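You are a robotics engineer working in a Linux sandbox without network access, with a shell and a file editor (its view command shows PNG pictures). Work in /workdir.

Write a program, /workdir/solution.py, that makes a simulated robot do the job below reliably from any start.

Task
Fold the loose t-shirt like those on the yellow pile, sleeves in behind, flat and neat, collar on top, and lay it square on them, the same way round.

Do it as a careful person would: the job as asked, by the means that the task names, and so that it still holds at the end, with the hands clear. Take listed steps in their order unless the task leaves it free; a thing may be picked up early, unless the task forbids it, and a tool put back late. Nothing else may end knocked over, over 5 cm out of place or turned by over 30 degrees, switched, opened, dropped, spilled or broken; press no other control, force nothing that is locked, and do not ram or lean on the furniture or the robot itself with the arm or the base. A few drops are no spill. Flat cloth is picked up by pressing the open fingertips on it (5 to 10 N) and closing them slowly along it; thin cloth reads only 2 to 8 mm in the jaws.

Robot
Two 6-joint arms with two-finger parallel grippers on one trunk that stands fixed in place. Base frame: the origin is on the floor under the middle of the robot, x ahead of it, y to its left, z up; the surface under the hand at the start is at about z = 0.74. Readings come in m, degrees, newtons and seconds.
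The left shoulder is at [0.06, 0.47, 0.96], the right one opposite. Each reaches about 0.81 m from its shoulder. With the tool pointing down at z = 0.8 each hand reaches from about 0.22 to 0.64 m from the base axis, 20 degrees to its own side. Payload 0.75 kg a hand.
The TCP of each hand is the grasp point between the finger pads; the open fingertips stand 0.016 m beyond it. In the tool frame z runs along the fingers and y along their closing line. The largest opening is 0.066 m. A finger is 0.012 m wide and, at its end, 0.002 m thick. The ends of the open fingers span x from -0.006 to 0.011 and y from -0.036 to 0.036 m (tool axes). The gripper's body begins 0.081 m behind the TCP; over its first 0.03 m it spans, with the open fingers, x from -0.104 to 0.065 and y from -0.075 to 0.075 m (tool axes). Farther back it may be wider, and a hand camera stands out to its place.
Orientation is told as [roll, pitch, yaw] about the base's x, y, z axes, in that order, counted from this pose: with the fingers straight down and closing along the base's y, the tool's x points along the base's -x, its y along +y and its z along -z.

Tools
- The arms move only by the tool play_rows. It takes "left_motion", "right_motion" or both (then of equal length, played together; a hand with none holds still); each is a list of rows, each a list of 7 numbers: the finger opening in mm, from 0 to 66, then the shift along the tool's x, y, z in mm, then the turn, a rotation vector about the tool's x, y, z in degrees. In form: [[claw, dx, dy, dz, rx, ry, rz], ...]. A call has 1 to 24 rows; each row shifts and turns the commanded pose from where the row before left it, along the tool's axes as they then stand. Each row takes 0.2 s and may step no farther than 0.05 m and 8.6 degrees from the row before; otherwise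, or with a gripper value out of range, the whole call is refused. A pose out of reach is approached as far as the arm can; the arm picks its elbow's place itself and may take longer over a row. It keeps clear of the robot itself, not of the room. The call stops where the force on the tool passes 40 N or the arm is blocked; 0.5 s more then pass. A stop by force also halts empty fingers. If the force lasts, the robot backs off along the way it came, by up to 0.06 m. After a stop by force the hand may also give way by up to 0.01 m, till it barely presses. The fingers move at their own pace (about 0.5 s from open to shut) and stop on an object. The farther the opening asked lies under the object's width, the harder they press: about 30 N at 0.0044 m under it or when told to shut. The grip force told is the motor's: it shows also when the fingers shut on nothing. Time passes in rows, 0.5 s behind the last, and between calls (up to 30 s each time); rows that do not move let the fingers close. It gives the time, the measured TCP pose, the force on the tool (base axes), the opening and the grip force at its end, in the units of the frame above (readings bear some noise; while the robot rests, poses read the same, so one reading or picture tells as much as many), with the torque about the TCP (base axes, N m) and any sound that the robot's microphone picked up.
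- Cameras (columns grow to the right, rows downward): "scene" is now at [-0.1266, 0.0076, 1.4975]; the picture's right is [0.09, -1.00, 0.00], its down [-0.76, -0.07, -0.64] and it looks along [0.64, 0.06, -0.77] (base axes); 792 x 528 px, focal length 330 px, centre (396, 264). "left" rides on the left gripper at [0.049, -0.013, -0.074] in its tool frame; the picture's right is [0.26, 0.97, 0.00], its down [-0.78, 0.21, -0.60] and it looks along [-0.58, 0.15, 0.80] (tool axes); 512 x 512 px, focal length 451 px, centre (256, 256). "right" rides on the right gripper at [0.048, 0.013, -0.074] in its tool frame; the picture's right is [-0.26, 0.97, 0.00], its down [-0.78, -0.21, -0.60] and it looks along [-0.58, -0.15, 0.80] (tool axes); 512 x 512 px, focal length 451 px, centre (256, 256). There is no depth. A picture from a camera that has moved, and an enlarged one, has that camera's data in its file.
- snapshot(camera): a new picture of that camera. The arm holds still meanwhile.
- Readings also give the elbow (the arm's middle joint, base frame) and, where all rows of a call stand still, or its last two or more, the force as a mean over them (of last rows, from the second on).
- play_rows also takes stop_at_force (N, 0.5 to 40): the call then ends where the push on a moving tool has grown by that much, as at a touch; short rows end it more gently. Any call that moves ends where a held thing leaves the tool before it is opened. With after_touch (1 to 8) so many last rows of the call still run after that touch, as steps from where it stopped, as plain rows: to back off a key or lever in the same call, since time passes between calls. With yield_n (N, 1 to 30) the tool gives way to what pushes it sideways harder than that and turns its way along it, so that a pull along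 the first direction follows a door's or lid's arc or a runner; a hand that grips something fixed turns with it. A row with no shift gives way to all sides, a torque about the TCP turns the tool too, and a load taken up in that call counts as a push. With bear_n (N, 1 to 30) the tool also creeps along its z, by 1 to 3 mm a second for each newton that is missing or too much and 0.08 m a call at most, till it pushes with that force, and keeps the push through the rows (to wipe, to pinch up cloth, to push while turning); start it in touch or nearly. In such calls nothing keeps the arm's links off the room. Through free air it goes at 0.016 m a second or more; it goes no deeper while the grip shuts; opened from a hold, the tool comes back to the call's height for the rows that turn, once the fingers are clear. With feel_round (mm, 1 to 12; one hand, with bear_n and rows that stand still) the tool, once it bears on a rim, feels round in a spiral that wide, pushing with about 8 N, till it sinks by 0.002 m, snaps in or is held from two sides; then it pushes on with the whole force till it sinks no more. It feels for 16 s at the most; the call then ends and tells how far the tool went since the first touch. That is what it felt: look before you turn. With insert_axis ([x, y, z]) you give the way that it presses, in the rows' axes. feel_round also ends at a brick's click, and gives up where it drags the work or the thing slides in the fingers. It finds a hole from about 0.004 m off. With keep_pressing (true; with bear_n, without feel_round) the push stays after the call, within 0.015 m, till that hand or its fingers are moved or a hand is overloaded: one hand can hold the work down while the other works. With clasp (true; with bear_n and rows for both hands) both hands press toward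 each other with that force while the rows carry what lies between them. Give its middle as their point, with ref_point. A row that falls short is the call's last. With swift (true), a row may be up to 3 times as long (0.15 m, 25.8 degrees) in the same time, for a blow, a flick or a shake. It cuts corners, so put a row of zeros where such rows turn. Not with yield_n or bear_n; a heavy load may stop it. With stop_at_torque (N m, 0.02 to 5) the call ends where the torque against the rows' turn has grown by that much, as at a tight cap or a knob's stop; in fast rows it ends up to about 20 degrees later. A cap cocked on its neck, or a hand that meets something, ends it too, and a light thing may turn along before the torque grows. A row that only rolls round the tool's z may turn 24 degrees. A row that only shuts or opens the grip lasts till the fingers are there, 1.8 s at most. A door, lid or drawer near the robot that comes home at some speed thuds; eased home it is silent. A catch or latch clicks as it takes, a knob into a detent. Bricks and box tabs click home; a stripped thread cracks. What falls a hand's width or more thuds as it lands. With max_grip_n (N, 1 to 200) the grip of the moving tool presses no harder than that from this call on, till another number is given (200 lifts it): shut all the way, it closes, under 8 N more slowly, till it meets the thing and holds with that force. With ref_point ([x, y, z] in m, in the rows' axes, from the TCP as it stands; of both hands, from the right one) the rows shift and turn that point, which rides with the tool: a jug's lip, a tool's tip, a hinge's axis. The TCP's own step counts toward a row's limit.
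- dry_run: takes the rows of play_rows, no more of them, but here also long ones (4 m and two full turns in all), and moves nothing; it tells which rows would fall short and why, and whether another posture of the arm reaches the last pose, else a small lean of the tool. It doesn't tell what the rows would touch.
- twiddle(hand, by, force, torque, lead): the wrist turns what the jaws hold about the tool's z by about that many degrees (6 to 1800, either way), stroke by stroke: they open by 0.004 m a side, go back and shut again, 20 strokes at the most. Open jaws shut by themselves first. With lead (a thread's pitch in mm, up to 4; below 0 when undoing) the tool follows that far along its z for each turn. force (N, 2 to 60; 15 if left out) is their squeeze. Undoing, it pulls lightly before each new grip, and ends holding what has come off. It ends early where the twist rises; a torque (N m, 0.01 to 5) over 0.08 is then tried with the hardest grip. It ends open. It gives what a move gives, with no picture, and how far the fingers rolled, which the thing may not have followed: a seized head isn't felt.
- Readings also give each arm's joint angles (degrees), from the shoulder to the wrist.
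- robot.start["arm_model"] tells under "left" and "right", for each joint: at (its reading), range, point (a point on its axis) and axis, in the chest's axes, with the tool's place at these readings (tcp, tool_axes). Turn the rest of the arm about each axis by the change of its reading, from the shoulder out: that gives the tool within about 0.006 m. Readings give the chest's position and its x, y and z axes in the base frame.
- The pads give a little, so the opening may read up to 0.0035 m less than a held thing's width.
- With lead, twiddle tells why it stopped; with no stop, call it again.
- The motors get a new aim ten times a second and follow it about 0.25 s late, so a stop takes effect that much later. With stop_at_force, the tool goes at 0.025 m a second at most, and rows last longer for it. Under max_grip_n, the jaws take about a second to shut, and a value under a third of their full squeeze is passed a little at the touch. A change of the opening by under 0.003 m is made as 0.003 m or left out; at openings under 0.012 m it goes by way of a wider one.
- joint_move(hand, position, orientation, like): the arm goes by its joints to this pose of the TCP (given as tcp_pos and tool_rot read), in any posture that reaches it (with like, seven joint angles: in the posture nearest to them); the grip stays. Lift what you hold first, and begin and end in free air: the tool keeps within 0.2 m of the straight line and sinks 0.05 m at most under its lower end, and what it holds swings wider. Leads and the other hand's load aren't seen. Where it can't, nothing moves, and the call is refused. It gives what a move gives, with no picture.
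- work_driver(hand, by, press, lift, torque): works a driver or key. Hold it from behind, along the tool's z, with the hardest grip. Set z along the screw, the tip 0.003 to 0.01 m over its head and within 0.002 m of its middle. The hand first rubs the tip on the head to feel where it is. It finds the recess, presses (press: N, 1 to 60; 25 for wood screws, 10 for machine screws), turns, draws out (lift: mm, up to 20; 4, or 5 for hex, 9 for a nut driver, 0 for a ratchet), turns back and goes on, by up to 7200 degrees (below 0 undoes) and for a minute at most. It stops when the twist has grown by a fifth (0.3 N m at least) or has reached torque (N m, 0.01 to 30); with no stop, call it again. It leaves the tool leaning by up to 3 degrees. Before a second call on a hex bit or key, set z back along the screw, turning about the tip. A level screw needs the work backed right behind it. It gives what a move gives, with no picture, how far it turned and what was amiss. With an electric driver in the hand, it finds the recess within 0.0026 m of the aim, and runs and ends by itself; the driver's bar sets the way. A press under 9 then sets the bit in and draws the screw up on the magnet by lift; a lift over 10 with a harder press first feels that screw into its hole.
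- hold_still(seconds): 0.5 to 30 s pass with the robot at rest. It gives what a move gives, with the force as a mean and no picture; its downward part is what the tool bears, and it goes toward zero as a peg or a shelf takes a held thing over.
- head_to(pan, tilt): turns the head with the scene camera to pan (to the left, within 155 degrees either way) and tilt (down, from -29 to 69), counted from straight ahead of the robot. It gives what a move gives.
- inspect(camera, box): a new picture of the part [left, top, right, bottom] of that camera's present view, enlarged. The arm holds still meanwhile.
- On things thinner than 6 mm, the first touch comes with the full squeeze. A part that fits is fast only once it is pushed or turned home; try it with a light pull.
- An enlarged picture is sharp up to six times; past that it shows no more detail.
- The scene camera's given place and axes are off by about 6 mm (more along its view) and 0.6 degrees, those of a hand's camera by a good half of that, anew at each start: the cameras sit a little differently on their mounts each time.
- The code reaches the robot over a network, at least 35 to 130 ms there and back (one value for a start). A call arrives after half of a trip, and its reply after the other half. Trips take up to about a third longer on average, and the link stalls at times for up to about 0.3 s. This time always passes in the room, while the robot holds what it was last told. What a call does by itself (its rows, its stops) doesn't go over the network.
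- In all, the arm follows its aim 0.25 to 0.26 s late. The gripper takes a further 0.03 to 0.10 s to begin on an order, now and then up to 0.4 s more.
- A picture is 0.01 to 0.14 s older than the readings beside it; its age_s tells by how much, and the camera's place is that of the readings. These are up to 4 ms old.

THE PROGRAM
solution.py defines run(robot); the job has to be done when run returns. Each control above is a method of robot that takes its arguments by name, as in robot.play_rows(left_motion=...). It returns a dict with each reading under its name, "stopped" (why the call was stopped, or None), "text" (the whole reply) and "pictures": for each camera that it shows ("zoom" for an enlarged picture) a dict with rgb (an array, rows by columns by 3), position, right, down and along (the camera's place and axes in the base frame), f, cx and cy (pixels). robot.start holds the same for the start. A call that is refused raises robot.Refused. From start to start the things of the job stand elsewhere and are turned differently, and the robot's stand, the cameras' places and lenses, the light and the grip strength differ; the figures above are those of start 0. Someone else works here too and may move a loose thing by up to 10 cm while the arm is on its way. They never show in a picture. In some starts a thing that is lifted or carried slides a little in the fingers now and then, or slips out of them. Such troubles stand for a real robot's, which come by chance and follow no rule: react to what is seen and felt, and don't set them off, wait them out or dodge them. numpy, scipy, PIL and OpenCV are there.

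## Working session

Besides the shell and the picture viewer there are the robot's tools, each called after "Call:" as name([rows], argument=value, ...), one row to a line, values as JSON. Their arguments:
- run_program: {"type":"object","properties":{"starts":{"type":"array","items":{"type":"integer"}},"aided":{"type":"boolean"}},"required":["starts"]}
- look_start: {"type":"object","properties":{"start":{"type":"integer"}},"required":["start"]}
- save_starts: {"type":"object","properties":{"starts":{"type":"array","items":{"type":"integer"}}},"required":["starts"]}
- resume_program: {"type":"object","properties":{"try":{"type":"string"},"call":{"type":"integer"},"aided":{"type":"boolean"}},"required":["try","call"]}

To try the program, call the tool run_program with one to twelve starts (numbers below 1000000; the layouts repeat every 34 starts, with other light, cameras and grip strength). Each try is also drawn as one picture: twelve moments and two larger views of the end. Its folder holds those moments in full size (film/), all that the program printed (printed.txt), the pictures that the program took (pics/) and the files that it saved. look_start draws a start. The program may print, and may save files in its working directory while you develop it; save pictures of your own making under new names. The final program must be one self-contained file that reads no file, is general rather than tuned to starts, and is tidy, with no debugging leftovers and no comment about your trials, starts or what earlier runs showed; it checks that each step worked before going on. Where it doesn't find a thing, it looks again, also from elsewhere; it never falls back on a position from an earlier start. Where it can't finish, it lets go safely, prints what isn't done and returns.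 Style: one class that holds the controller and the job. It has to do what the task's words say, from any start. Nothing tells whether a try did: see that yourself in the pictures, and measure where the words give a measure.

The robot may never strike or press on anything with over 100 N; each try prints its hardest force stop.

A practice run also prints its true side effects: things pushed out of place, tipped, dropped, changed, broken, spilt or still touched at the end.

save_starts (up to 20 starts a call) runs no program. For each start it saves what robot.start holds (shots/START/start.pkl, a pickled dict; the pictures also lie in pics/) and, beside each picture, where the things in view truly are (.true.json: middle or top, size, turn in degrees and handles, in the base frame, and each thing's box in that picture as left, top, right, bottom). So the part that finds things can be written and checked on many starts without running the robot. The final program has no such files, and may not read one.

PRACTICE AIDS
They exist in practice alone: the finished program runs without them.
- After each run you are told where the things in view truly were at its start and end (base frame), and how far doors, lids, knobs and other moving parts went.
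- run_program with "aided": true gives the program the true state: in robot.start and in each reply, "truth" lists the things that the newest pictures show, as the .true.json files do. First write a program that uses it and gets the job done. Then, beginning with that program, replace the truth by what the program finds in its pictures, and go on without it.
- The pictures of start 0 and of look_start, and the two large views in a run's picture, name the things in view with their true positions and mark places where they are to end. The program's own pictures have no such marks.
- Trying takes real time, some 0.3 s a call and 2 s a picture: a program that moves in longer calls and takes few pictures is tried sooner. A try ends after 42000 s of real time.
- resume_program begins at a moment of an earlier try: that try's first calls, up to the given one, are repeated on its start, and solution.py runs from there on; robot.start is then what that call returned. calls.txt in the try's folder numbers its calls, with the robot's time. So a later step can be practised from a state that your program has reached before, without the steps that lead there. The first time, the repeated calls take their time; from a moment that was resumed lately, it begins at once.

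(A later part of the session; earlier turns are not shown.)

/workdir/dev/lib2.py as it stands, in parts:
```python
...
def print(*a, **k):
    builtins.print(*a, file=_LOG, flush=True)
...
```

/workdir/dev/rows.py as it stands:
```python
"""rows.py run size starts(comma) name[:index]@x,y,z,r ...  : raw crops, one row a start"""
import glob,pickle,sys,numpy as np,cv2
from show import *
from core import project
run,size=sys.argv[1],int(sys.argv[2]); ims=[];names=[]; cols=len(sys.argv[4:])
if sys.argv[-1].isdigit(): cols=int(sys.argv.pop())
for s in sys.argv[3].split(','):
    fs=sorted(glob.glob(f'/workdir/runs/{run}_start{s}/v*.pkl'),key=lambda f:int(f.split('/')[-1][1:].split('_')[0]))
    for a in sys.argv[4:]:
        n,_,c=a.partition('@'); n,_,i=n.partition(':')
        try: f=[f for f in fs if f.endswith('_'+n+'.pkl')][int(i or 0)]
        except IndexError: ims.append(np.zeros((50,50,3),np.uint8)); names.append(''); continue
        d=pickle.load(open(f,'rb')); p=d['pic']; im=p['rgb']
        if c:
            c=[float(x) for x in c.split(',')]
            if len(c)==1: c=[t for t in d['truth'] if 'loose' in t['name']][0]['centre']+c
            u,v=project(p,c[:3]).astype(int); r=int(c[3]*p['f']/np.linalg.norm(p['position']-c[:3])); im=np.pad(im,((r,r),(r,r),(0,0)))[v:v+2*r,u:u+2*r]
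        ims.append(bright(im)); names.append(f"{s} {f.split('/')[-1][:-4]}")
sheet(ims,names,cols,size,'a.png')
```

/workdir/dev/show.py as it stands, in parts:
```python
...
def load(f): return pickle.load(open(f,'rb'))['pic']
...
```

```bash
cd /workdir; sed -n '/ aside call/,$p' runs/009_start2/log.txt | grep -v '  truth' | cut -c1-260
```

```text
== v36 aside call=74 t=137 real=2656
   piles [([0.478, 0.44, 0.792], 1), ([0.485, 0.434, 0.771], 2), ([0.487, 0.438, 0.75], -1)]
pile [ 0.472  0.453 -1.01 ] [0.187 0.168 0.063] 0.0032625305066118744
packet [0.631 0.012 1.049] [-105.5   91.7 -100.3  -91.5  115.5  -95.7   90.2   95.5]
  #75 n=8 l:[0.475 0.45  0.83 ] e=[ 3 -4  6] F=[2 0 3] g=61.7  
  #76 n=24 l:[0.355 0.028 0.799] e=[4 1 9] F=[-3  8  6] g=62.0  
  #77 n=5 l:[0.348 0.009 0.855] e=[ -1   2 -19] F=[-1  2 -3] g=61.7  
  #78 n=12 l:[0.281 0.488 1.038] e=[ 1 -2 -7] F=[ 0  1 -4] g=37.7 r:[ 0.301 -0.3    1.034] e=[ 1  0 -1] F=[2 2 0] g=37.0  
== v37 fetched call=79 t=150 real=2714
   piles [([0.357, -0.001, 0.792], 4), ([0.363, -0.004, 0.771], 5), ([0.369, 0.001, 0.75], 2)]
pile [0.351 0.008 4.864] [0.187 0.17  0.063] 0.003074376792283743
packet [0.631 0.012 1.   ] [-106.    92.  -100.2  -91.8  115.5  -95.5   90.7   95.3]
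print [-8.  -0.4]
  #80 n=14 l:[0.541 0.067 0.788] e=[-2 -2  5] F=[-6  3  2] g=55.0 r:[ 0.545 -0.063  0.789] e=[0 1 6] F=[-4 -2  2] g=55.0  
aim left 33 [0.75 0.  ] [ 0.2 -5.1] -1.5 1.0
aim right 49 [ 4.8 -4. ] [  0.  -14.7] 1.5 0.96
  #83 n=5 l:[0.541 0.066 0.75 ] e=[ 1 -6 13] F=[1 1 5] g=55.0 r:[ 0.549 -0.065  0.747] e=[ 3  5 10] F=[0 1 4] g=55.0  
pressed left [2.42  2.857]
pressed right [ 0.798 -1.538]
  #86 n=12 l:[0.542 0.066 0.75 ] e=[ 2 -7 12] F=[0 0 2] g=17.5 r:[ 0.549 -0.064  0.745] e=[ 4  5 10] F=[ 0 -1  2] g=17.0 stopped in row 9 (left hand): the held thing left the tool; the commanded pose is now the measured one ['stopped in row 9 (left hand): the 
  #87 n=4 l:[0.544 0.064 0.751] e=[ 2 -2 13] F=[-6  3  6] g=7.0 r:[ 0.554 -0.062  0.746] e=[ 5  3 13] F=[-1 -1  4] g=7.3  
  #90 n=18 l:[0.385 0.073 0.843] e=[ 0  0 -6] F=[ 5 -6 -2] g=6.7 r:[ 0.395 -0.067  0.839] e=[ -1   0 -10] F=[ 5  6 -2] g=7.0  
== v44 over call=91 t=177 real=3670
   piles [([0.34, -0.004, 0.792], 5), ([0.363, -0.004, 0.771], 5), ([0.369, 0.001, 0.75], 2)]
  #92 n=5 l:[0.312 0.066 0.832] e=[ 1 -1 -5] F=[ 4 -5 -1] g=6.7 r:[ 0.323 -0.074  0.83 ] e=[ 0  0 -7] F=[ 4  6 -2] g=7.3  
== v45 laid call=93 t=179 real=3752
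   piles [([0.314, -0.008, 0.792], 6), ([0.343, -0.006, 0.771], 6), ([0.352, -0.001, 0.75], 3)]
miss [0.623 0.011] [0.382 0.013] [-43.2  -2.2] open loop -30.0
  #94 n=6 l:[0.271 0.06  0.829] e=[ 2 -1 -3] F=[ 5 -6 -2] g=6.7 r:[ 0.281 -0.08   0.827] e=[ 0  0 -5] F=[ 3  7 -3] g=7.3  
== v46 laid call=95 t=181 real=3841
   piles [([0.289, -0.013, 0.792], 6), ([0.319, -0.01, 0.771], 6), ([0.328, -0.005, 0.75], 3)]
miss [0.623 0.011] [0.342 0.006] [-2.886  0.754] open loop 13.188798181779344
  #96 n=6 l:[0.261 0.063 0.901] e=[  0   2 -11] F=[-1  1 -3] g=35.7 r:[ 0.272 -0.085  0.903] e=[ 0 -5 -9] F=[ 0  0 -3] g=36.2  
  #97 n=10 l:[0.275 0.487 1.046] e=[-5 -3  1] F=[-3  0 -3] g=38.7 r:[ 0.297 -0.299  1.03 ] e=[-3  1 -5] F=[ 1 -1 -3] g=39.3  
== v47 stack call=98 t=186 real=3934
   piles [([0.29, -0.013, 0.792], 6), ([0.319, -0.01, 0.771], 6), ([0.328, -0.005, 0.75], 3)]
pile [0.316 0.    4.631] [0.197 0.179 0.085] 0.006407730037132524
push right [0.065 0.223] -14.631344023121542 0.038427858020596464
  #99 n=24 r:[0.316 0.047 0.758] e=[ 5 -2  7] F=[-3 -6  3] g=62.0  
  #100 n=11 r:[0.328 0.09  0.919] e=[ -2  -1 -22] F=[ 0  0 -2] g=62.0  
  #101 n=9 l:[0.276 0.489 1.048] e=[-4 -1  3] F=[-3  0 -1] g=38.7 r:[ 0.3   -0.296  1.033] e=[ 0  4 -2] F=[4 2 1] g=38.0  
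== v48 pushed call=102 t=197 real=4096
   piles [([0.332, 0.238, 0.792], -11), ([0.357, 0.221, 0.771], -11), ([0.364, 0.207, 0.75], -10)]
pile [ 0.343  0.236 -9.161] [0.197 0.178 0.098] 0.008395346393786045
push left [0.11  0.227] 8.150985836296641 0.038143266955629744
  #103 n=24 l:[0.321 0.191 0.746] e=[-1 -1 -5] F=[ 3 -7 -2] g=61.7  
  #104 n=18 l:[0.43  0.318 0.932] e=[-2  1 -9] F=[ 0  1 -3] g=61.7  
  #105 n=15 l:[0.277 0.489 1.042] e=[-3 -1 -3] F=[ 0  0 -4] g=39.8 r:[ 0.298 -0.299  1.033] e=[-2  1 -2] F=[4 2 0] g=38.0  
== v49 pushed call=106 t=211 real=4282
   piles [([0.39, 0.47, 0.792], 2), ([0.419, 0.467, 0.771], 2), ([0.429, 0.458, 0.75], 3)]
pile [0.408 0.478 4.168] [0.197 0.182 0.088] 0.00785592115135739
```

```bash
cd /workdir; for s in 0 1 4 6 7 8; do echo "=== $s"; sed -n '/ aside call/,$p' runs/009_start$s/log.txt | grep -E 'piles|^pile|miss|== v.. (aside|fetched|over|laid|stack|pushed)|^push' | sed -e 's/call=.*//' | paste -sd' ' | sed 's/== /\n/g' | cut -c1-260; done
```

```text
=== 0

v39 aside     piles [([0.484, 0.467, 0.792], 13), ([0.49, 0.464, 0.771], 14), ([0.494, 0.473, 0.75], 12)] pile [ 0.482  0.457 12.025] [0.179 0.165 0.066] 0.0029636757897970423 
v40 fetched     piles [([0.353, 0.01, 0.792], 4), ([0.36, 0.008, 0.771], 5), ([0.365, 0.013, 0.75], 2)] pile [0.353 0.01  4.272] [0.179 0.166 0.066] 0.0031826930078098776 
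v47 over     piles [([0.329, 0.008, 0.792], 4), ([0.36, 0.008, 0.771], 5), ([0.365, 0.013, 0.75], 2)] 
v48 laid     piles [([0.327, 0.008, 0.792], 4), ([0.359, 0.008, 0.771], 5), ([0.365, 0.013, 0.75], 2)] miss [0.616 0.011] [0.377 0.018] [-43.6  -2.6] open loop -30.0 
v49 laid     piles [([0.327, 0.008, 0.792], 4), ([0.359, 0.008, 0.771], 5), ([0.365, 0.013, 0.75], 2)] miss [0.616 0.011] [0.334 0.013] [-0.051 -0.35 ] open loop 13.642553248256126 
v50 stack     piles [([0.327, 0.008, 0.792], 4), ([0.359, 0.008, 0.771], 5), ([0.365, 0.013, 0.75], 2)] pile [0.342 0.008 6.007] [0.189 0.175 0.088] 0.0037439904431980477 push right [0.059 0.214] -16.007140160320162 0.038143273530748784 
v51 pushed     piles [([0.393, 0.229, 0.792], -12), ([0.421, 0.211, 0.771], -11), ([0.424, 0.211, 0.75], -13)] pile [ 0.408  0.221 -9.975] [0.189 0.175 0.088] 0.0042514135992091865 push left [0.078 0.234] 21.99983166166018 0.014203299759884394 
v52 pushed     piles [([0.406, 0.434, 0.792], 13), ([0.438, 0.441, 0.771], 13), ([0.44, 0.443, 0.75], 12)] pile [ 0.427  0.432 13.289] [0.189 0.175 0.084] 0.005105150788671253
=== 1

v36 aside     piles [([0.481, 0.433, 0.792], 4), ([0.487, 0.43, 0.771], 5), ([0.493, 0.434, 0.75], 2)] pile [0.492 0.414 1.406] [0.183 0.165 0.063] 0.0031807850007058705 
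v37 fetched     piles [([0.358, 0.021, 0.792], -2), ([0.362, 0.014, 0.771], -1), ([0.368, 0.018, 0.75], -4)] pile [ 0.366  0.008 -1.963] [0.183 0.168 0.063] 0.0033432950044375107 
v44 over     piles [([0.338, 0.021, 0.792], -2), ([0.362, 0.014, 0.771], -1), ([0.367, 0.018, 0.75], -4)] 
v45 laid     piles [([0.327, 0.021, 0.792], -2), ([0.36, 0.014, 0.771], -1), ([0.366, 0.018, 0.75], -4)] miss [ 0.626 -0.006] [0.395 0.014] [-45.6  -8.7] open loop -30.0 
v46 laid     piles [([0.327, 0.021, 0.792], -2), ([0.36, 0.014, 0.771], -1), ([0.366, 0.018, 0.75], -4)] miss [ 0.626 -0.006] [0.348 0.008] [ 1.097 -1.958] open loop 15.617848867619577 
v47 stack     piles [([0.327, 0.021, 0.792], -2), ([0.36, 0.014, 0.771], -1), ([0.366, 0.018, 0.75], -4)] pile [0.35  0.006 0.629] [0.193 0.176 0.085] 0.005945813329609349 push right [0.057 0.22 ] -10.6294808986855 0.03222356302503453 
v48 pushed     piles [([0.396, 0.228, 0.792], -9), ([0.427, 0.211, 0.771], -9), ([0.432, 0.211, 0.75], -12)] pile [ 0.42   0.211 -9.359] [0.193 0.175 0.084] 0.006029475705418973 push left [0.057 0.208] 10.76563351236301 0.016321250362677356 
v49 pushed     piles [([0.416, 0.412, 0.792], 5), ([0.451, 0.414, 0.771], 6), ([0.456, 0.415, 0.75], 4)] pile [0.443 0.39  9.131] [0.19  0.175 0.084] 0.005988469796775963
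=== 4

v45 aside     piles [([0.431, 0.459, 0.792], -20), ([0.431, 0.45, 0.771], -18), ([0.438, 0.456, 0.75], -21)] pile [  0.435   0.474 -21.062] [0.194 0.168 0.06 ] 0.003186165303583694 
v46 fetched     piles [] pile [  0.331   0.083 -13.069] [0.194 0.168 0.06 ] 0.003264015907992599 
v53 over     piles [([0.319, 0.064, 0.771], -12), ([0.298, 0.084, 0.792], -15), ([0.326, 0.07, 0.75], -15)] 
v54 laid     piles [([0.297, 0.087, 0.792], -13), ([0.318, 0.065, 0.771], -11), ([0.325, 0.071, 0.75], -14)] miss [0.596 0.01 ] [0.343 0.067] [-29.1   4.8] open loop -30.0 
v55 laid     piles [([0.297, 0.087, 0.792], -13), ([0.318, 0.065, 0.771], -11), ([0.325, 0.071, 0.75], -14)] miss [0.596 0.01 ] [0.314 0.08 ] [ 2.338 -1.722] open loop -0.9284974703484827 
v56 stack     piles [] pile [  0.33    0.087 -15.15 ] [0.204 0.178 0.082] 0.007592555868517638 push right [0.006 0.137] 5.1495232131053115 -0.0022649093567661226 
v57 pushed     piles [([0.336, 0.235, 0.792], -3), ([0.359, 0.223, 0.771], -1), ([0.365, 0.224, 0.75], -4)] pile [ 0.357  0.239 -7.134] [0.204 0.183 0.082] 0.0069951646375278785 push left [0.018 0.247] -13.927715322926218 0.01669348649395798 
v58 pushed     piles [([0.42, 0.476, 0.792], -22), ([0.437, 0.458, 0.771], -20), ([0.442, 0.46, 0.75], -22)] pile [  0.444   0.479 -23.895] [0.207 0.178 0.082] 0.007467839466316817
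=== 6

v36 aside     piles [([0.506, 0.451, 0.792], 1), ([0.513, 0.446, 0.771], 2), ([0.516, 0.45, 0.75], 0)] pile [ 0.501  0.454 -0.819] [0.184 0.167 0.062] 0.0033195856621317547 
v37 fetched     piles [([0.339, 0.008, 0.792], 7), ([0.345, 0.007, 0.771], 8), ([0.35, 0.013, 0.75], 6)] pile [0.334 0.008 7.433] [0.184 0.169 0.062] 0.0034305881330553346 
v44 over     piles [([0.317, 0.004, 0.792], 8), ([0.345, 0.007, 0.771], 8), ([0.35, 0.013, 0.75], 6)] 
v45 laid     piles [([0.313, 0.003, 0.792], 8), ([0.344, 0.007, 0.771], 8), ([0.349, 0.013, 0.75], 6)] miss [0.599 0.008] [0.355 0.009] [-40.6  -1.9] open loop -30.0 
v46 laid     piles [([0.312, 0.003, 0.792], 8), ([0.344, 0.007, 0.771], 8), ([0.349, 0.013, 0.75], 6)] miss [0.599 0.008] [0.315 0.001] [ 0.088 -0.013] open loop 10.576818678097302 
v47 stack     piles [([0.312, 0.003, 0.792], 8), ([0.344, 0.007, 0.771], 8), ([0.349, 0.013, 0.75], 6)] pile [0.325 0.004 8.137] [0.194 0.182 0.084] 0.00556592194914641 push right [0.081 0.217] -18.136677856896412 0.04899025488430657 
v48 pushed     piles [([0.355, 0.239, 0.792], -6), ([0.383, 0.227, 0.771], -6), ([0.386, 0.222, 0.75], -8)] pile [ 0.367  0.239 -5.862] [0.194 0.177 0.084] 0.005226108110077231 push left [0.122 0.222] 5.042731599307217 0.04630736180438764 
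v49 pushed     piles [([0.39, 0.457, 0.792], 2), ([0.422, 0.454, 0.771], 2), ([0.424, 0.452, 0.75], 0)] pile [0.405 0.461 1.798] [0.194 0.177 0.084] 0.005094351877913712
=== 7

v39 aside     piles [([0.507, 0.448, 0.792], 0), ([0.513, 0.441, 0.771], 1), ([0.516, 0.445, 0.75], -2)] pile [ 0.516  0.454 -2.143] [0.19  0.169 0.063] 0.0033595289172795623 
v40 fetched     piles [([0.351, 0.008, 0.792], 2), ([0.357, 0.003, 0.771], 3), ([0.361, 0.007, 0.75], 0)] pile [0.36  0.008 2.373] [0.19  0.172 0.063] 0.0034600664390575103 
v47 over     piles [([0.327, 0.005, 0.792], 3), ([0.353, 0.003, 0.771], 3), ([0.357, 0.008, 0.75], 0)] 
v48 laid     piles [([0.327, 0.005, 0.792], 3), ([0.353, 0.003, 0.771], 3), ([0.357, 0.008, 0.75], 0)] miss [0.64  0.012] [0.381 0.014] [-26.2  -4. ] open loop -30.0 
v49 laid     piles [([0.327, 0.005, 0.792], 3), ([0.353, 0.003, 0.771], 3), ([0.357, 0.008, 0.75], 0)] miss [0.64  0.012] [0.355 0.009] [ 0.294 -0.388] open loop -3.8330343131557782 
v50 stack     piles [([0.327, 0.005, 0.792], 3), ([0.353, 0.003, 0.771], 3), ([0.357, 0.008, 0.75], 0)] pile [0.351 0.008 3.017] [0.2   0.179 0.085] 0.004909655370109387 push right [0.065 0.216] -13.017143295642711 0.03824989767429518 
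v51 pushed     piles [([0.385, 0.234, 0.792], -7), ([0.407, 0.221, 0.771], -8), ([0.41, 0.212, 0.75], -9)] pile [ 0.41   0.235 -8.116] [0.2   0.182 0.085] 0.0057636984490899 push left [0.086 0.227] 5.972564570239271 0.030241458263231727 
v52 pushed     piles [([0.412, 0.461, 0.792], 5), ([0.437, 0.461, 0.771], 5), ([0.442, 0.455, 0.75], 4)] pile [0.435 0.467 5.063] [0.199 0.179 0.085] 0.005908129678391572
=== 8

v39 aside     piles [([0.478, 0.449, 0.792], 15), ([0.484, 0.445, 0.771], 16), ([0.488, 0.455, 0.75], 13)] pile [ 0.463  0.453 13.013] [0.176 0.166 0.067] 0.0029853793727568755 
v40 fetched     piles [([0.342, 0.008, 0.792], 5), ([0.349, 0.007, 0.771], 6), ([0.354, 0.012, 0.75], 4)] pile [0.326 0.02  5.553] [0.177 0.166 0.067] 0.0030311613297099057 
v47 over     piles [([0.328, 0.006, 0.792], 6), ([0.349, 0.007, 0.771], 6), ([0.354, 0.012, 0.75], 4)] 
v48 laid     piles [([0.297, 0.0, 0.792], 7), ([0.32, 0.003, 0.771], 7), ([0.33, 0.008, 0.75], 4)] miss [0.591 0.016] [0.359 0.021] [-50.1  -0.4] open loop -30.0 
v49 laid     piles [([0.29, -0.001, 0.792], 8), ([0.313, 0.002, 0.771], 8), ([0.323, 0.007, 0.75], 4)] miss [0.591 0.016] [0.307 0.016] [ 2.057 -0.321] open loop 20.000000000000004 
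v50 stack     piles [([0.29, -0.001, 0.792], 8), ([0.313, 0.002, 0.771], 8), ([0.323, 0.007, 0.75], 4)] pile [0.303 0.017 6.74 ] [0.187 0.176 0.089] 0.0056727878387509475 push right [0.069 0.205] -16.74042137020149 0.04495078077094592 
v51 pushed     piles [([0.338, 0.239, 0.792], -8), ([0.357, 0.224, 0.771], -8), ([0.363, 0.213, 0.75], -11)] pile [ 0.341  0.245 -8.767] [0.187 0.182 0.096] 0.006936324139795019 push left [0.13  0.203] 21.779732531529945 0.04009068748175932 
v52 pushed     piles [([0.545, 0.439, 0.792], -43), ([0.553, 0.423, 0.771], -44), ([0.553, 0.411, 0.75], -45)] pile [ 0.547  0.434 46.108] [0.203 0.176 0.095] 0.011360839454245061
```

```bash
cd /workdir; for s in 3 5; do echo "=== $s"; sed -n '/ side call/,$p' runs/009_start$s/log.txt | tac | sed '/ side call/q' | tac | grep -v 'piles' | cut -c1-330 | head -24; done; echo; echo == 10;  sed -n '/ aside call/,/ fetched call/p' runs/009_start10/log.txt | cut -c1-420
```

```text
=== 3
== v25 side call=50 t=75 real=1459
   truth {'centre': [0.36, 0.035, 0.747], 'corners': [[0.276, -0.19, 0.742], [0.436, -0.197, 0.75], [0.46, 0.219, 0.743], [0.266, 0.226, 0.746]], 'top_z': 0.771, 'own_corners': [[0.371, -0.185, 0.753], [0.339, -0.173, 0.758], [0.407, 0.16, 0.752], [0.327, 0.146, 0.754]], 'lies_open': 0.52, 'neck': [0.368, 0.231, 0.742]}
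strip [ 0.363 -0.199 88.798] [  3.   82.9  -3.  -82.9 428.7 -98.8 434.4  98.8]
  #51 n=19 l:[0.368 0.173 0.783] e=[ 2 -3  7] F=[-1  2  1] g=29.9 r:[ 0.36  -0.067  0.784] e=[-1  2  8] F=[-4 -5  2] g=29.9  
  #52 n=22 l:[ 0.332 -0.007  0.793] e=[ -2   3 -23] F=[ 0  1 -3] g=29.9 r:[ 0.587 -0.012  0.785] e=[ -8  -2 -31] F=[-1 -2 -3] g=29.9  
  #53 n=13 l:[0.279 0.489 1.039] e=[-1 -1 -6] F=[ 1  0 -3] g=38.9 r:[ 0.303 -0.297  1.034] e=[ 3  3 -1] F=[4 3 2] g=38.9  
== v26 round call=54 t=88 real=1650
   truth {'centre': [0.468, -0.016, 0.747], 'corners': [[0.278, -0.109, 0.743], [0.694, -0.102, 0.743], [0.703, 0.061, 0.75], [0.284, 0.083, 0.744]], 'top_z': 0.769, 'own_corners': [[0.689, -0.005, 0.752], [0.678, -0.037, 0.757], [0.343, 0.029, 0.752], [0.357, -0.049, 0.752]], 'lies_open': 0.52, 'neck': [0.271, -0.008, 0.742]}
strip [ 0.271 -0.019 -0.489] [  2.6  93.7  -2.6 -93.7 433.  -80.6 444.3  80.4]
  #55 n=13 l:[0.275 0.063 0.772] e=[1 3 3] F=[-2  3  3] g=50.8 r:[ 0.284 -0.086  0.778] e=[2 2 9] F=[0 0 2] g=48.7  
aim left 63 [ 2.1 -4.5] [-2.9  4.5] 1.8599999999999999 1.0
aim right 68 [ 4.  -3.3] [-0.76 -2.49] -0.36 1.0
  #58 n=5 l:[0.277 0.059 0.748] e=[ 3 -3 11] F=[0 2 7] g=50.8 r:[ 0.286 -0.089  0.746] e=[2 5 9] F=[-2 -2  5] g=48.7  
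pressed left [-0.949 -0.942]
pressed right [ 0.286 -0.437]
  #61 n=11 l:[0.278 0.058 0.749] e=[ 5 -4 10] F=[-1  3  4] g=7.8 r:[ 0.286 -0.089  0.747] e=[3 5 9] F=[ 0 -1  5] g=9.0 stopped in row 10 (left hand): the held thing left the tool; the commanded pose is now the measured one ['stopped in row 10 (left hand): the held thing left the tool; the commanded pose is now the measured one']
  #62 n=3 l:[0.281 0.055 0.749] e=[ 2 -3  9] F=[-2  3  8] g=0.0 r:[ 0.289 -0.086  0.747] e=[3 3 9] F=[-1 -3  8] g=8.4  
  #65 n=3 l:[0.275 0.058 0.772] e=[-1  0  3] F=[-2  3  2] g=49.6  
aim left 65 [-8.  -4.4] [-10.8   2.4] 1.5 1.0
  #67 n=5 l:[0.269 0.054 0.748] e=[ 3 -7 11] F=[-3  6 12] g=49.9  
pressed left [-1.168  2.361]
  #69 n=11 l:[0.271 0.054 0.749] e=[ 5 -7 12] F=[ 2 -1 10] g=0.0  
  #71 n=3 l:[0.265 0.056 0.771] e=[-3  1  2] F=[-3  3  2] g=49.6  
aim left 56 [-25.   -9.9] [-35.8  -5.3] 14.549999999999997 1.0
=== 5
== v28 side call=56 t=74 real=1291
   truth {'centre': [0.354, 0.043, 0.747], 'corners': [[0.228, -0.168, 0.743], [0.403, -0.199, 0.742], [0.475, 0.217, 0.749], [0.298, 0.249, 0.744]], 'top_z': 0.78, 'own_corners': [[0.342, -0.177, 0.756], [0.28, -0.168, 0.757], [0.408, 0.142, 0.755], [0.344, 0.143, 0.768]], 'lies_open': 0.53, 'neck': [0.39, 0.24, 0.742]}
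strip [ 0.321 -0.178 80.759] [ -0.1  91.3   0.1 -91.3 433.3 -93.5 436.7  93.6]
  #57 n=20 l:[0.38  0.178 0.782] e=[ 2 -1  6] F=[-1  2  1] g=30.2 r:[ 0.342 -0.062  0.785] e=[3 0 9] F=[ 0 -1  2] g=29.1  
  #58 n=23 l:[ 0.335 -0.005  0.795] e=[  1   5 -21] F=[ 0  1 -3] g=30.2 r:[ 0.59  -0.015  0.792] e=[ -5  -5 -24] F=[-1  0 -3] g=29.1  
  #59 n=13 l:[0.28  0.489 1.039] e=[ 0 -1 -6] F=[ 1 -1 -3] g=39.1 r:[ 0.3   -0.301  1.033] e=[ 0 -1 -2] F=[5 3 1] g=38.2  
== v29 round call=60 t=88 real=1490
   truth {'centre': [0.463, -0.038, 0.747], 'corners': [[0.259, -0.086, 0.743], [0.656, -0.179, 0.743], [0.706, 0.0, 0.75], [0.293, 0.089, 0.747]], 'top_z': 0.776, 'own_corners': [[0.674, -0.058, 0.753], [0.661, -0.127, 0.757], [0.366, 0.022, 0.753], [0.358, -0.057, 0.756]], 'lies_open': 0.54, 'neck': [0.27, 0.003, 0.742]}
strip [  0.265   0.011 -11.347] [ -1.6  90.8   1.6 -90.8 424.7 -93.4 437.7  93.5]
  #61 n=13 l:[0.295 0.076 0.774] e=[2 0 5] F=[-3  3  2] g=60.2 r:[ 0.274 -0.077  0.777] e=[3 1 8] F=[ 0 -1  1] g=60.0  
aim left 61 [4.  6.2] [-1.6  7. ] -7.5 1.0
aim right 89 [-8.8  4.4] [ -7.8 -12.1] 5.64 1.0
  #64 n=5 l:[0.298 0.077 0.753] e=[ 4 -7 16] F=[ 1 -2  2] g=60.2 r:[ 0.268 -0.074  0.76 ] e=[ 8  5 23] F=[1 0 1] g=60.0  ["right hand out of reach, approached as far as the arm can: row 3 (row 3: the arm would meet the robot's body; short by 0.008 m and 0.0 degrees)"]
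pressed left [-2.312  2.094]
pressed right [-5.6 -1.8]
  #67 n=13 l:[0.295 0.081 0.75 ] e=[ 2 -3  6] F=[ 1 -1  1] g=0.0 r:[ 0.262 -0.08   0.76 ] e=[ 2 -1  9] F=[ 1  3 -3] g=0.0  
  #70 n=3 l:[0.295 0.08  0.777] e=[-1  1  8] F=[-3  2  2] g=59.9 r:[ 0.265 -0.072  0.789] e=[ 2  3 20] F=[-2 -2  2] g=60.0  
aim left 53 [0.2 3.5] [-2.1  7.1] -7.5 1.0
aim right 53 [-0.74 -1.76] [ -8.7 -15.2] 4.5 0.98
  #73 n=5 l:[0.296 0.08  0.752] e=[ 3 -6 15] F=[ 1 -2  2] g=59.9 r:[ 0.268 -0.075  0.769] e=[ 8  5 32] F=[0 0 2] g=60.0  ["right hand out of reach, approached as far as the arm can: row 4 (row 4: the arm would meet the robot's body; short by 0.008 m and 0.0 degrees)"]
pressed left [-0.987  1.475]
pressed right [-5.6 -1.9]
  #76 n=13 l:[0.295 0.083 0.75 ] e=[ 2 -3  8] F=[1 1 0] g=0.0 r:[ 0.263 -0.079  0.775] e=[ 3  1 17] F=[ 1  3 -3] g=0.0  
  #79 n=3 l:[0.294 0.081 0.777] e=[-2  0  8] F=[-3  3  1] g=59.9 r:[ 0.265 -0.073  0.798] e=[ 3  2 29] F=[-2 -4  1] g=59.9  

== 10
== v39 aside call=80 t=130 real=2562
   truth {'centre': [0.63, -0.006, 0.753], 'corners': [[0.538, -0.098, 0.76], [0.73, -0.102, 0.746], [0.741, 0.073, 0.748], [0.542, 0.09, 0.764]], 'top_z': 0.781, 'own_corners': [[0.724, 0.006, 0.752], [0.711, -0.056, 0.756], [0.667, -0.085, 0.75], [0.591, 0.096, 0.756]], 'lies_open': 0.27, 'neck': [0.739, -0.003, 0.748]}
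   piles [([0.405, 0.447, 0.792], 25), ([0.411, 0.438, 0.771], 26), ([0.413, 0.447, 0.75], 23)]
pile [ 0.401  0.44  24.142] [0.168 0.167 0.08 ] 0.0025932765952352142
packet [ 0.639 -0.003 -2.836] [-104.6   96.3 -101.9  -96.3  105.4  -96.9  101.1   96.9]
  #81 n=8 l:[0.405 0.439 0.831] e=[ 5 -1  7] F=[2 0 3] g=62.2  
  #82 n=24 l:[0.407 0.438 0.8  ] e=[ 50 428  10] F=[2 0 1] g=62.2 stopped in row 4 (left hand): the force on the tool passed its limit at 40 N (the readings are from after the stop); the commanded pose is now the measured one ['stopped in row 4 (left hand): the force on the tool passed its limit at 40 N (the readings are from after the stop); the commanded pose is now the measured one']
  #83 n=7 l:[0.281 0.49  1.039] e=[ 1  0 -6] F=[-1  0 -2] g=38.2 r:[ 0.3   -0.296  1.035] e=[0 4 0] F=[1 1 2] g=38.5  
== v40 fetched call=84 t=136 real=2582
```

```bash
cd /workdir; for s in 0 1 2 3 4 5 6 7 8 9 10 11; do echo "== $s: $(grep -E '^strip' runs/009_start$s/log.txt | cut -c7-110 | paste -sd'|')"; done;  for s in 0 1 2 4 6 7 8 9 10; do echo "== $s: $(grep -E '^packet' runs/009_start$s/log.txt | head -2| cut -c7-110 | paste -sd'|')"; done; grep -H 'left the tool' runs/009_start*/log.txt | sed -e 's/runs.009_start//; s/.log.txt//; s/e=\[[^]]*\]//g; s/F=\[[^]]*\]//g; s/: the held.*//' | cut -c1-150
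```

```text
== 0: [ 0.357 -0.171 84.878] [  2.1  87.4  -2.1 -87.4 423.8 -95.6 427.   95.6]|[ 0.282 -0.02   0.078] [  3.   93.8  -3.  -93.8 423.4 -83.1 439.7  82.8]
== 1: [ 0.368 -0.189 86.809] [ -0.   84.3   0.  -84.3 422.4 -97.2 426.3  97.4]|[ 0.297 -0.022 -1.764] [  1.1  93.1  -1.1 -93.1 434.3 -81.  436.   81. ]
== 2: [ 0.344 -0.183 85.957] [ -0.1  88.7   0.1 -88.7 430.8 -99.9 432.3  99.9]|[ 0.272 -0.001 -1.976] [ -0.8  98.1   0.8 -98.1 438.  -84.5 436.2  84.5]
== 3: [ 0.363 -0.199 88.798] [  3.   82.9  -3.  -82.9 428.7 -98.8 434.4  98.8]|[ 0.271 -0.019 -0.489] [  2.6  93.7  -2.6 -93.7 433.  -80.6 444.3  80.4]
== 4: [ 0.38  -0.175 83.322] [  -3.5   93.6    3.5  -93.6  418.2 -110.6  431.   111.4]|[ 0.295 -0.002  1.035] [   2.   107.3   -2.  -107.3  427.8  -85.7  435.4   85.5]
== 5: [ 0.321 -0.178 80.759] [ -0.1  91.3   0.1 -91.3 433.3 -93.5 436.7  93.6]|[  0.265   0.011 -11.347] [ -1.6  90.8   1.6 -90.8 424.7 -93.4 437.7  93.5]
== 6: [ 0.357 -0.169 88.908] [  5.4  84.   -5.4 -84.  427.  -95.8 432.5  95.6]|[ 0.27  -0.019  0.799] [  3.7  93.1  -3.7 -93.1 426.4 -80.  440.8  79.8]
== 7: [ 0.387 -0.19  89.651] [  1.   84.2  -1.  -84.2 433.2 -96.7 438.6  96.8]|[ 0.279 -0.006 -2.304] [  2.7  93.8  -2.7 -93.8 440.6 -81.3 451.5  81.1]
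== 8: [ 0.356 -0.172 87.958] [ -2.2  81.8   2.2 -81.8 420.9 -97.8 427.2  98.2]|[ 0.268 -0.004 -0.669] [  3.7  96.8  -3.7 -96.8 422.9 -78.3 420.7  78.7]
== 9: [ 0.375 -0.187 88.803] [  -2.8  120.2    2.8 -120.2  404.4 -135.3  438.9  136.8]|[ 0.262 -0.015 -2.789] [  18.1  134.4  -18.1 -134.4  422.7 -123.1  417.9  124.2]
== 10: [ 0.358 -0.181 87.605] [ -0.1  87.5   0.1 -87.5 428.  -98.2 431.7  98.3]|[ 0.283 -0.008 -2.423] [  0.3  95.9  -0.3 -95.9 433.4 -84.4 437.3  84.4]
== 11: [ 0.398 -0.171 85.101] [  -0.1  117.8    0.1 -117.8  397.4 -137.3  441.1  139.5]|[  0.282   0.021 -14.039] [  29.5  120.1  -29.5 -120.1  403.3 -123.9  419.1  123.5]
== 0:  [ 0.518 -0.013 -0.155] [-104.1   85.   -98.3  -84.5  116.   -92.4   86.3   92. ]| [0.631 0.008 1.886] [-103.9   85.4  -98.7  -85.1  112.6  -91.4   90.    91.2]
== 1:  [ 0.566 -0.038  0.606] [ -98.1   88.9 -105.2  -88.9   96.5  -87.   106.8   87. ]| [ 0.64  -0.004  1.575] [-100.3   87.7 -102.5  -87.7   93.7  -87.6  109.1   87.6]
== 2:  [ 0.512 -0.02   1.783] [-104.5   92.8 -101.8  -92.7  114.1  -95.1   92.1   95. ]| [0.631 0.012 1.049] [-105.5   91.7 -100.3  -91.5  115.5  -95.7   90.2   95.5]
== 4:  [ 0.529  0.008 -7.882] [-118.   100.9  -93.6 -100.9  119.9 -100.8   91.6  100.8]| [  0.607   0.016 -15.257] [-117.1   98.1  -94.4  -98.2  112.5 -102.6   99.   102.7]
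== 6:  [ 0.511 -0.014  0.44 ] [-104.4   90.8 -103.5  -90.9   90.6  -92.4  117.2   92.5]| [0.614 0.013 1.228] [-103.6   90.  -101.3  -90.1   92.3  -91.6  112.6   91.7]
== 7:  [ 0.56  -0.023  0.77 ] [-107.6   89.3 -115.3  -88.9  119.5  -96.1  103.5   95.7]| [0.641 0.011 0.359] [-112.2   87.  -111.   -86.5  123.5  -97.5   99.6   96.9]
== 8:  [ 0.493 -0.009  0.852] [ -92.    90.9 -108.2  -91.    91.6 -107.5  108.5  107.5]| [0.604 0.019 3.991] [ -94.9   88.9 -104.6  -89.3   90.1 -107.1  109.4  107.6]
== 9:  [ 0.528 -0.032 -1.449] [-161.9  126.6  -80.2 -126.5  120.1 -125.6  122.   125.5]| [ 0.531 -0.032 -1.557] [-164.   126.6  -72.6 -126.4  117.  -125.5  119.5  125.3]
== 10:  [ 0.504 -0.012  0.07 ] [-101.5   97.4 -103.7  -97.4   98.6  -99.2  106.6   99.2]| [ 0.639 -0.003 -2.836] [-104.6   96.3 -101.9  -96.3  105.4  -96.9  101.1   96.9]
10:  #99 n=8 l:[0.544 0.072 0.753]   g=9.9 r:[ 0.537 -0.068  0.746]   g=8.5 stopped in row 7 (left hand)
11:  #60 n=14 l:[0.548 0.157 0.824]   g=0.0 r:[ 0.463 -0.164  0.775]   g=2.4 stopped in row 6 (left hand)
2:  #86 n=12 l:[0.542 0.066 0.75 ]   g=17.5 r:[ 0.549 -0.064  0.745]   g=17.0 stopped in row 9 (left hand)
3:  #61 n=11 l:[0.278 0.058 0.749]   g=7.8 r:[ 0.286 -0.089  0.747]   g=9.0 stopped in row 10 (left hand)
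4:  #76 n=13 l:[0.303 0.061 0.745]   g=37.1 r:[ 0.316 -0.084  0.751]   g=36.9 stopped in row 6 (left hand)
8:  #92 n=8 l:[0.532 0.071 0.748]   g=10.1 r:[ 0.535 -0.073  0.749]   g=12.3 stopped in row 7 (right hand)
9:  #42 n=14 l:[0.542 0.154 0.798]   g=0.0 r:[ 0.477 -0.169  0.765]   g=2.7 stopped in row 4 (left hand)
9:  #60 n=8 l:[0.302 0.067 0.793]   g=0.0 r:[ 0.277 -0.101  0.794]   g=2.7 stopped in row 4 (left hand)
```

```bash
cd /workdir; grep -H 'left the tool' runs/00[4-8]_start*/log.txt | sed -e 's/runs.//; s/.log.txt//; s/e=\[[^]]*\]//g; s/F=\[[^]]*\]//g; s/: the held.*//' | cut -c1-150; echo; grep -H 'passed its limit\|blocked' runs/00[4-9]_start*/log.txt | sed -e 's/runs.//; s/.log.txt//; s/e=\[[^]]*\]//g;' | cut -c1-200; echo; for s in 0 1 2 3 4 5 6 7 8 9 10 11; do echo "$s: $(grep -A1 -E 'pressed right|pressed left' runs/009_start$s/log.txt >/dev/null; awk '/== v.. pinched/{if(last!=""){printf "%s | ", last; last=""}} /^  #/{last=""; for(i=1;i<=NF;i++){if($i ~ /^[lr]:/) h=substr($i,1,1); if($i ~ /^g=/) last=last h substr($i,3) " "}}' runs/009_start$s/log.txt)"; done
```

```text
005_start3:   NOTE ['stopped in row 4 (left hand)
005_start3:[arc] t=94.6 real=1588 stop=stopped in row 4 (left hand)
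005_start6:   NOTE ['stopped in row 9 (right hand)
005_start6:[arc] t=39.0 real=996 stop=stopped in row 9 (right hand)
005_start6:   NOTE ['stopped in row 9 (right hand)
005_start6:[arc] t=68.4 real=1423 stop=stopped in row 9 (right hand)
007_start10:  #75 n=12 l:[ 0.411 -0.068  0.752]   g=9.1 r:[ 0.456 -0.183  0.748]   g=10.4 stopped in row 11 (right hand)
007_start11:  #87 n=12 l:[ 0.394 -0.053  0.74 ]   g=13.5 r:[ 0.45  -0.174  0.753]   g=14.4 stopped in row 10 (right hand)
008_start11:  #17 n=7 l:[0.272 0.135 0.74 ]   g=28.5 r:[ 0.375 -0.193  0.742]   g=28.2 stopped in row 2 (left hand)
008_start5:  #17 n=7 l:[0.281 0.143 0.74 ]   g=28.5 r:[ 0.382 -0.186  0.74 ]   g=28.5 stopped in row 2 (right hand)
008_start6:  #17 n=7 l:[0.272 0.152 0.741]   g=23.1 r:[ 0.373 -0.183  0.741]   g=24.2 stopped in row 3 (left hand)
008_start8:  #17 n=7 l:[0.286 0.15  0.741]   g=27.7 r:[ 0.386 -0.181  0.741]   g=28.5 stopped in row 2 (right hand)
008_start9:  #17 n=7 l:[0.268 0.171 0.741]   g=23.8 r:[ 0.368 -0.171  0.741]   g=23.8 stopped in row 3 (left hand)

004_start2:STOPPED stopped in row 10 (left hand): the force on the tool passed its limit at 46 N (the readings are from after the stop); the commanded pose is now the measured one
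004_start2:[pinched] t=24.3 real=349 stop=stopped in row 10 (left hand): the force on the tool passed its limit at 46 N (the readings are from after the stop); the commanded pose is now the measured o
006_start0:   NOTE ['stopped in row 1 (right hand): the force on the tool passed its limit at 47 N (the readings are from after the stop); the commanded pose is now the measured one']
006_start1:   NOTE ['stopped in row 1 (right hand): the force on the tool passed its limit at 46 N (the readings are from after the stop); the commanded pose is now the measured one']
006_start10:   NOTE ['stopped in row 3 (right hand): the force on the tool passed its limit at 46 N (the readings are from after the stop); the commanded pose is now the measured one']
006_start10:[pinched] t=9.6 real=77 stop=stopped in row 3 (right hand): the force on the tool passed its limit at 46 N (the readings are from after the stop); the commanded pose is now the measured on
006_start10:   NOTE ['stopped in row 4 (left hand): the force on the tool passed its limit at 49 N (the readings are from after the stop); the commanded pose is now the measured one']
006_start10:[pinched] t=34.5 real=363 stop=stopped in row 4 (left hand): the force on the tool passed its limit at 49 N (the readings are from after the stop); the commanded pose is now the measured o
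006_start2:   NOTE ['stopped in row 1 (right hand): the force on the tool passed its limit at 45 N (the readings are from after the stop); the commanded pose is now the measured one']
006_start3:   NOTE ['stopped in row 1 (right hand): the force on the tool passed its limit at 46 N (the readings are from after the stop); the commanded pose is now the measured one']
006_start8:   NOTE ['stopped in row 6 (right hand): the force on the tool passed its limit at 57 N (the readings are from after the stop); the commanded pose is now the measured one']
006_start8:[pinched] t=9.9 real=87 stop=stopped in row 6 (right hand): the force on the tool passed its limit at 57 N (the readings are from after the stop); the commanded pose is now the measured one
008_start11:  #66 n=5 l:[0.259 0.05  0.745]  F=[ 0 -2  3] g=50.4 r:[ 0.27  -0.101  0.75 ]  F=[ 1 -2  5] g=49.8 stopped in row 5 (right hand): the force on the tool passed its limit at 53 N (the readin
008_start6:  #63 n=9 l:[0.274 0.076 0.751]  F=[ 0 -1  2] g=42.9 r:[ 0.273 -0.056  0.747]  F=[ 0 -4  6] g=39.6 stopped in row 1 (left hand): the force on the tool passed its limit at 57 N (the readings
009_start10:  #82 n=24 l:[0.407 0.438 0.8  ]  F=[2 0 1] g=62.2 stopped in row 4 (left hand): the force on the tool passed its limit at 40 N (the readings are from after the stop); the commanded pose i

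0: 
1: 
2: 
3: 
4: 
5: 
6: 
7: 
8: 
9: 
10: 
11: 
```

```bash
cd /workdir; cat > dev/t10.py <<'E'
import glob,pickle,sys,numpy as np
run=sys.argv[1]
for d in sorted(glob.glob(f'/workdir/runs/{run}_start*'),key=lambda d:int(d.split('start')[1])):
    out=[]
    for f in sorted(glob.glob(d+'/v*.pkl'),key=lambda f:int(f.split('/')[-1][1:].split('_')[0])):
        n=f.split('/')[-1][:-4].split('_')
        if n[1]=='pinched':
            r=pickle.load(open(f,'rb'))['read']; out.append(f"{n[2][0]}{1000*r[n[2]+'_finger_gap']:.1f}")
        elif n[1] in('held','top','laid'):
            r=pickle.load(open(f,'rb'))['read']; s=f"[{1000*r['left_finger_gap']:.1f} {1000*r['right_finger_gap']:.1f}]"
            if not out[-1].startswith('['): out.append(s)
        elif n[1] in('side','half'): out.append('|')
    print(d.split('start')[1],' '.join(out))
E
python3 dev/t10.py 009; python3 dev/t10.py 008; cd dev; python3 rows.py 009 330 0,5,9,11 pressed_left:1 pinched_left:1 pressed_left:2 pinched_left:2 side:1
```

```text
0 l2.4 r2.4 [2.4 2.4] | l0.0 r2.4 l2.4 [2.4 2.4] | l2.4 r4.2 [2.4 3.8] | l7.7 r6.6 [7.0 6.3]
1 l2.8 r3.1 [2.5 2.8] | l4.2 r2.5 [2.5 2.5] | l2.2 r3.6 [2.2 3.4] | l8.4 r7.6 [7.8 7.0]
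2 l2.5 r2.5 [2.2 2.5] | l2.5 r2.5 [2.5 2.2] | l1.8 r3.2 [1.8 3.2] | l7.0 r7.3 [6.7 7.3]
3 l2.3 r3.2 [2.3 3.2] | l2.0 r2.6 [1.7 2.6] | l0.0 r8.4 l0.0 l0.0 l0.0
4 l2.5 r2.9 [2.3 2.9] | l0.0 r0.0 l0.0 r2.6 l0.0 l2.2 [2.0 2.3] | l4.7 r3.8 [4.6 3.4] | l7.3 r8.1 [6.6 7.5]
5 l2.3 r2.7 [2.3 2.7] | l0.0 r2.5 l2.1 [2.1 2.1] | l0.0 r0.0 l0.0 r0.0 l0.0 r0.0 l0.0 r0.0
6 l2.4 r2.4 [2.4 2.4] | l2.0 r2.4 [1.8 2.2] | l8.8 r7.9 [4.6 4.0] | l6.6 r6.8 [6.2 6.6]
7 l2.6 r2.3 [2.6 2.1] | l1.8 r0.0 r2.6 [1.8 2.3] | l3.6 r6.5 [3.6 6.2] | l7.3 r8.6 [7.0 7.8]
8 l2.3 r3.2 [2.3 2.7] | l2.5 r2.9 [2.3 2.7] | l0.0 r1.5 l2.1 [2.1 1.3] | l5.9 r2.9 [5.9 2.9]
9 l2.4 r2.7 [2.2 2.7] | l1.4 r2.7 [0.0 2.7] | l8.6 r2.7 [0.0 2.7] | l0.0 r1.9 l0.0 l0.0 l0.0
10 l2.4 r2.9 [2.2 2.9] | l2.8 r2.7 [2.7 2.5] | l0.0 r2.0 l1.8 [1.7 1.8] | l5.3 r2.9 [4.9 2.7]
11 l2.7 r2.4 [2.4 2.4] | l0.0 r2.4 l0.0 l0.0 l1.8 [0.0 2.4] | l0.0 r0.0 l0.0 r0.0 l0.0 r0.0 l0.0 r0.0
0 l2.1 r2.4 [2.1 2.4] | l1.8 r2.4 [1.8 2.4] | l8.0 r3.5 [6.6 3.5] | l0.0 r7.3 l0.0 l0.0 l0.0
1 l2.5 r2.8 [2.0 2.5] | l2.5 r2.5 [2.2 2.5] | l2.2 r8.1 [2.2 3.9] | l6.2 r7.0 [3.1 3.4]
2 l2.5 r2.7 [2.5 2.5] | l2.0 r2.5 [2.0 2.5] | l4.3 r7.7 [4.0 4.3] | l0.0 r4.5 l0.0 l0.0 l0.0
3 l2.6 r3.2 [2.6 3.2] | l2.3 r2.6 [2.0 2.3] | l2.6 r3.2 [2.6 3.2] | l8.4 r8.7 [3.2 4.1]
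4 l2.6 r3.2 [2.5 3.0] | l2.2 r0.0 r2.3 [2.2 2.3] | l0.0 r0.0 l0.0 r1.6 l0.0 l0.0
5 l2.9 r3.4 [2.9 3.2] | l2.1 r2.5 [1.9 2.5] | l8.9 r3.8 [2.7 3.6] | l3.4 r3.6 [3.2 3.4]
6 l2.4 r3.1 [2.2 3.1] | l2.2 r2.2 [2.2 2.2] | l1.3 r3.5 [1.3 3.5] | l0.0 r7.5 l0.0 l0.0 l0.0
7 l2.6 r2.6 [2.6 2.6] | l2.3 r2.6 [2.3 2.6] | l1.8 r8.3 [1.8 4.4] | l3.9 r3.1 [3.6 2.9]
8 l3.0 r2.5 [2.9 2.3] | l1.7 r2.5 [1.7 2.3] | l0.0 r0.0 l0.0 r0.0 l0.0 r0.0 l0.0 r0.0
9 l2.2 r2.4 [2.2 2.2] | l1.9 r2.4 [1.9 2.4] | l0.0 r0.0 l0.0 r0.0 l0.0 r0.0 l0.0 r0.0
10 l2.4 r3.4 [2.4 3.1] | l2.8 r2.7 [2.7 2.5] | l4.5 r4.5 [4.3 4.3] | l0.0 r2.4 l0.0 l0.0 l0.0
11 l2.4 r3.0 [2.4 3.0] | l0.0 r2.4 l2.7 [2.4 2.4] | l3.0 r3.6 [3.0 3.6] | l7.2 r4.2 [6.6 3.9]
```

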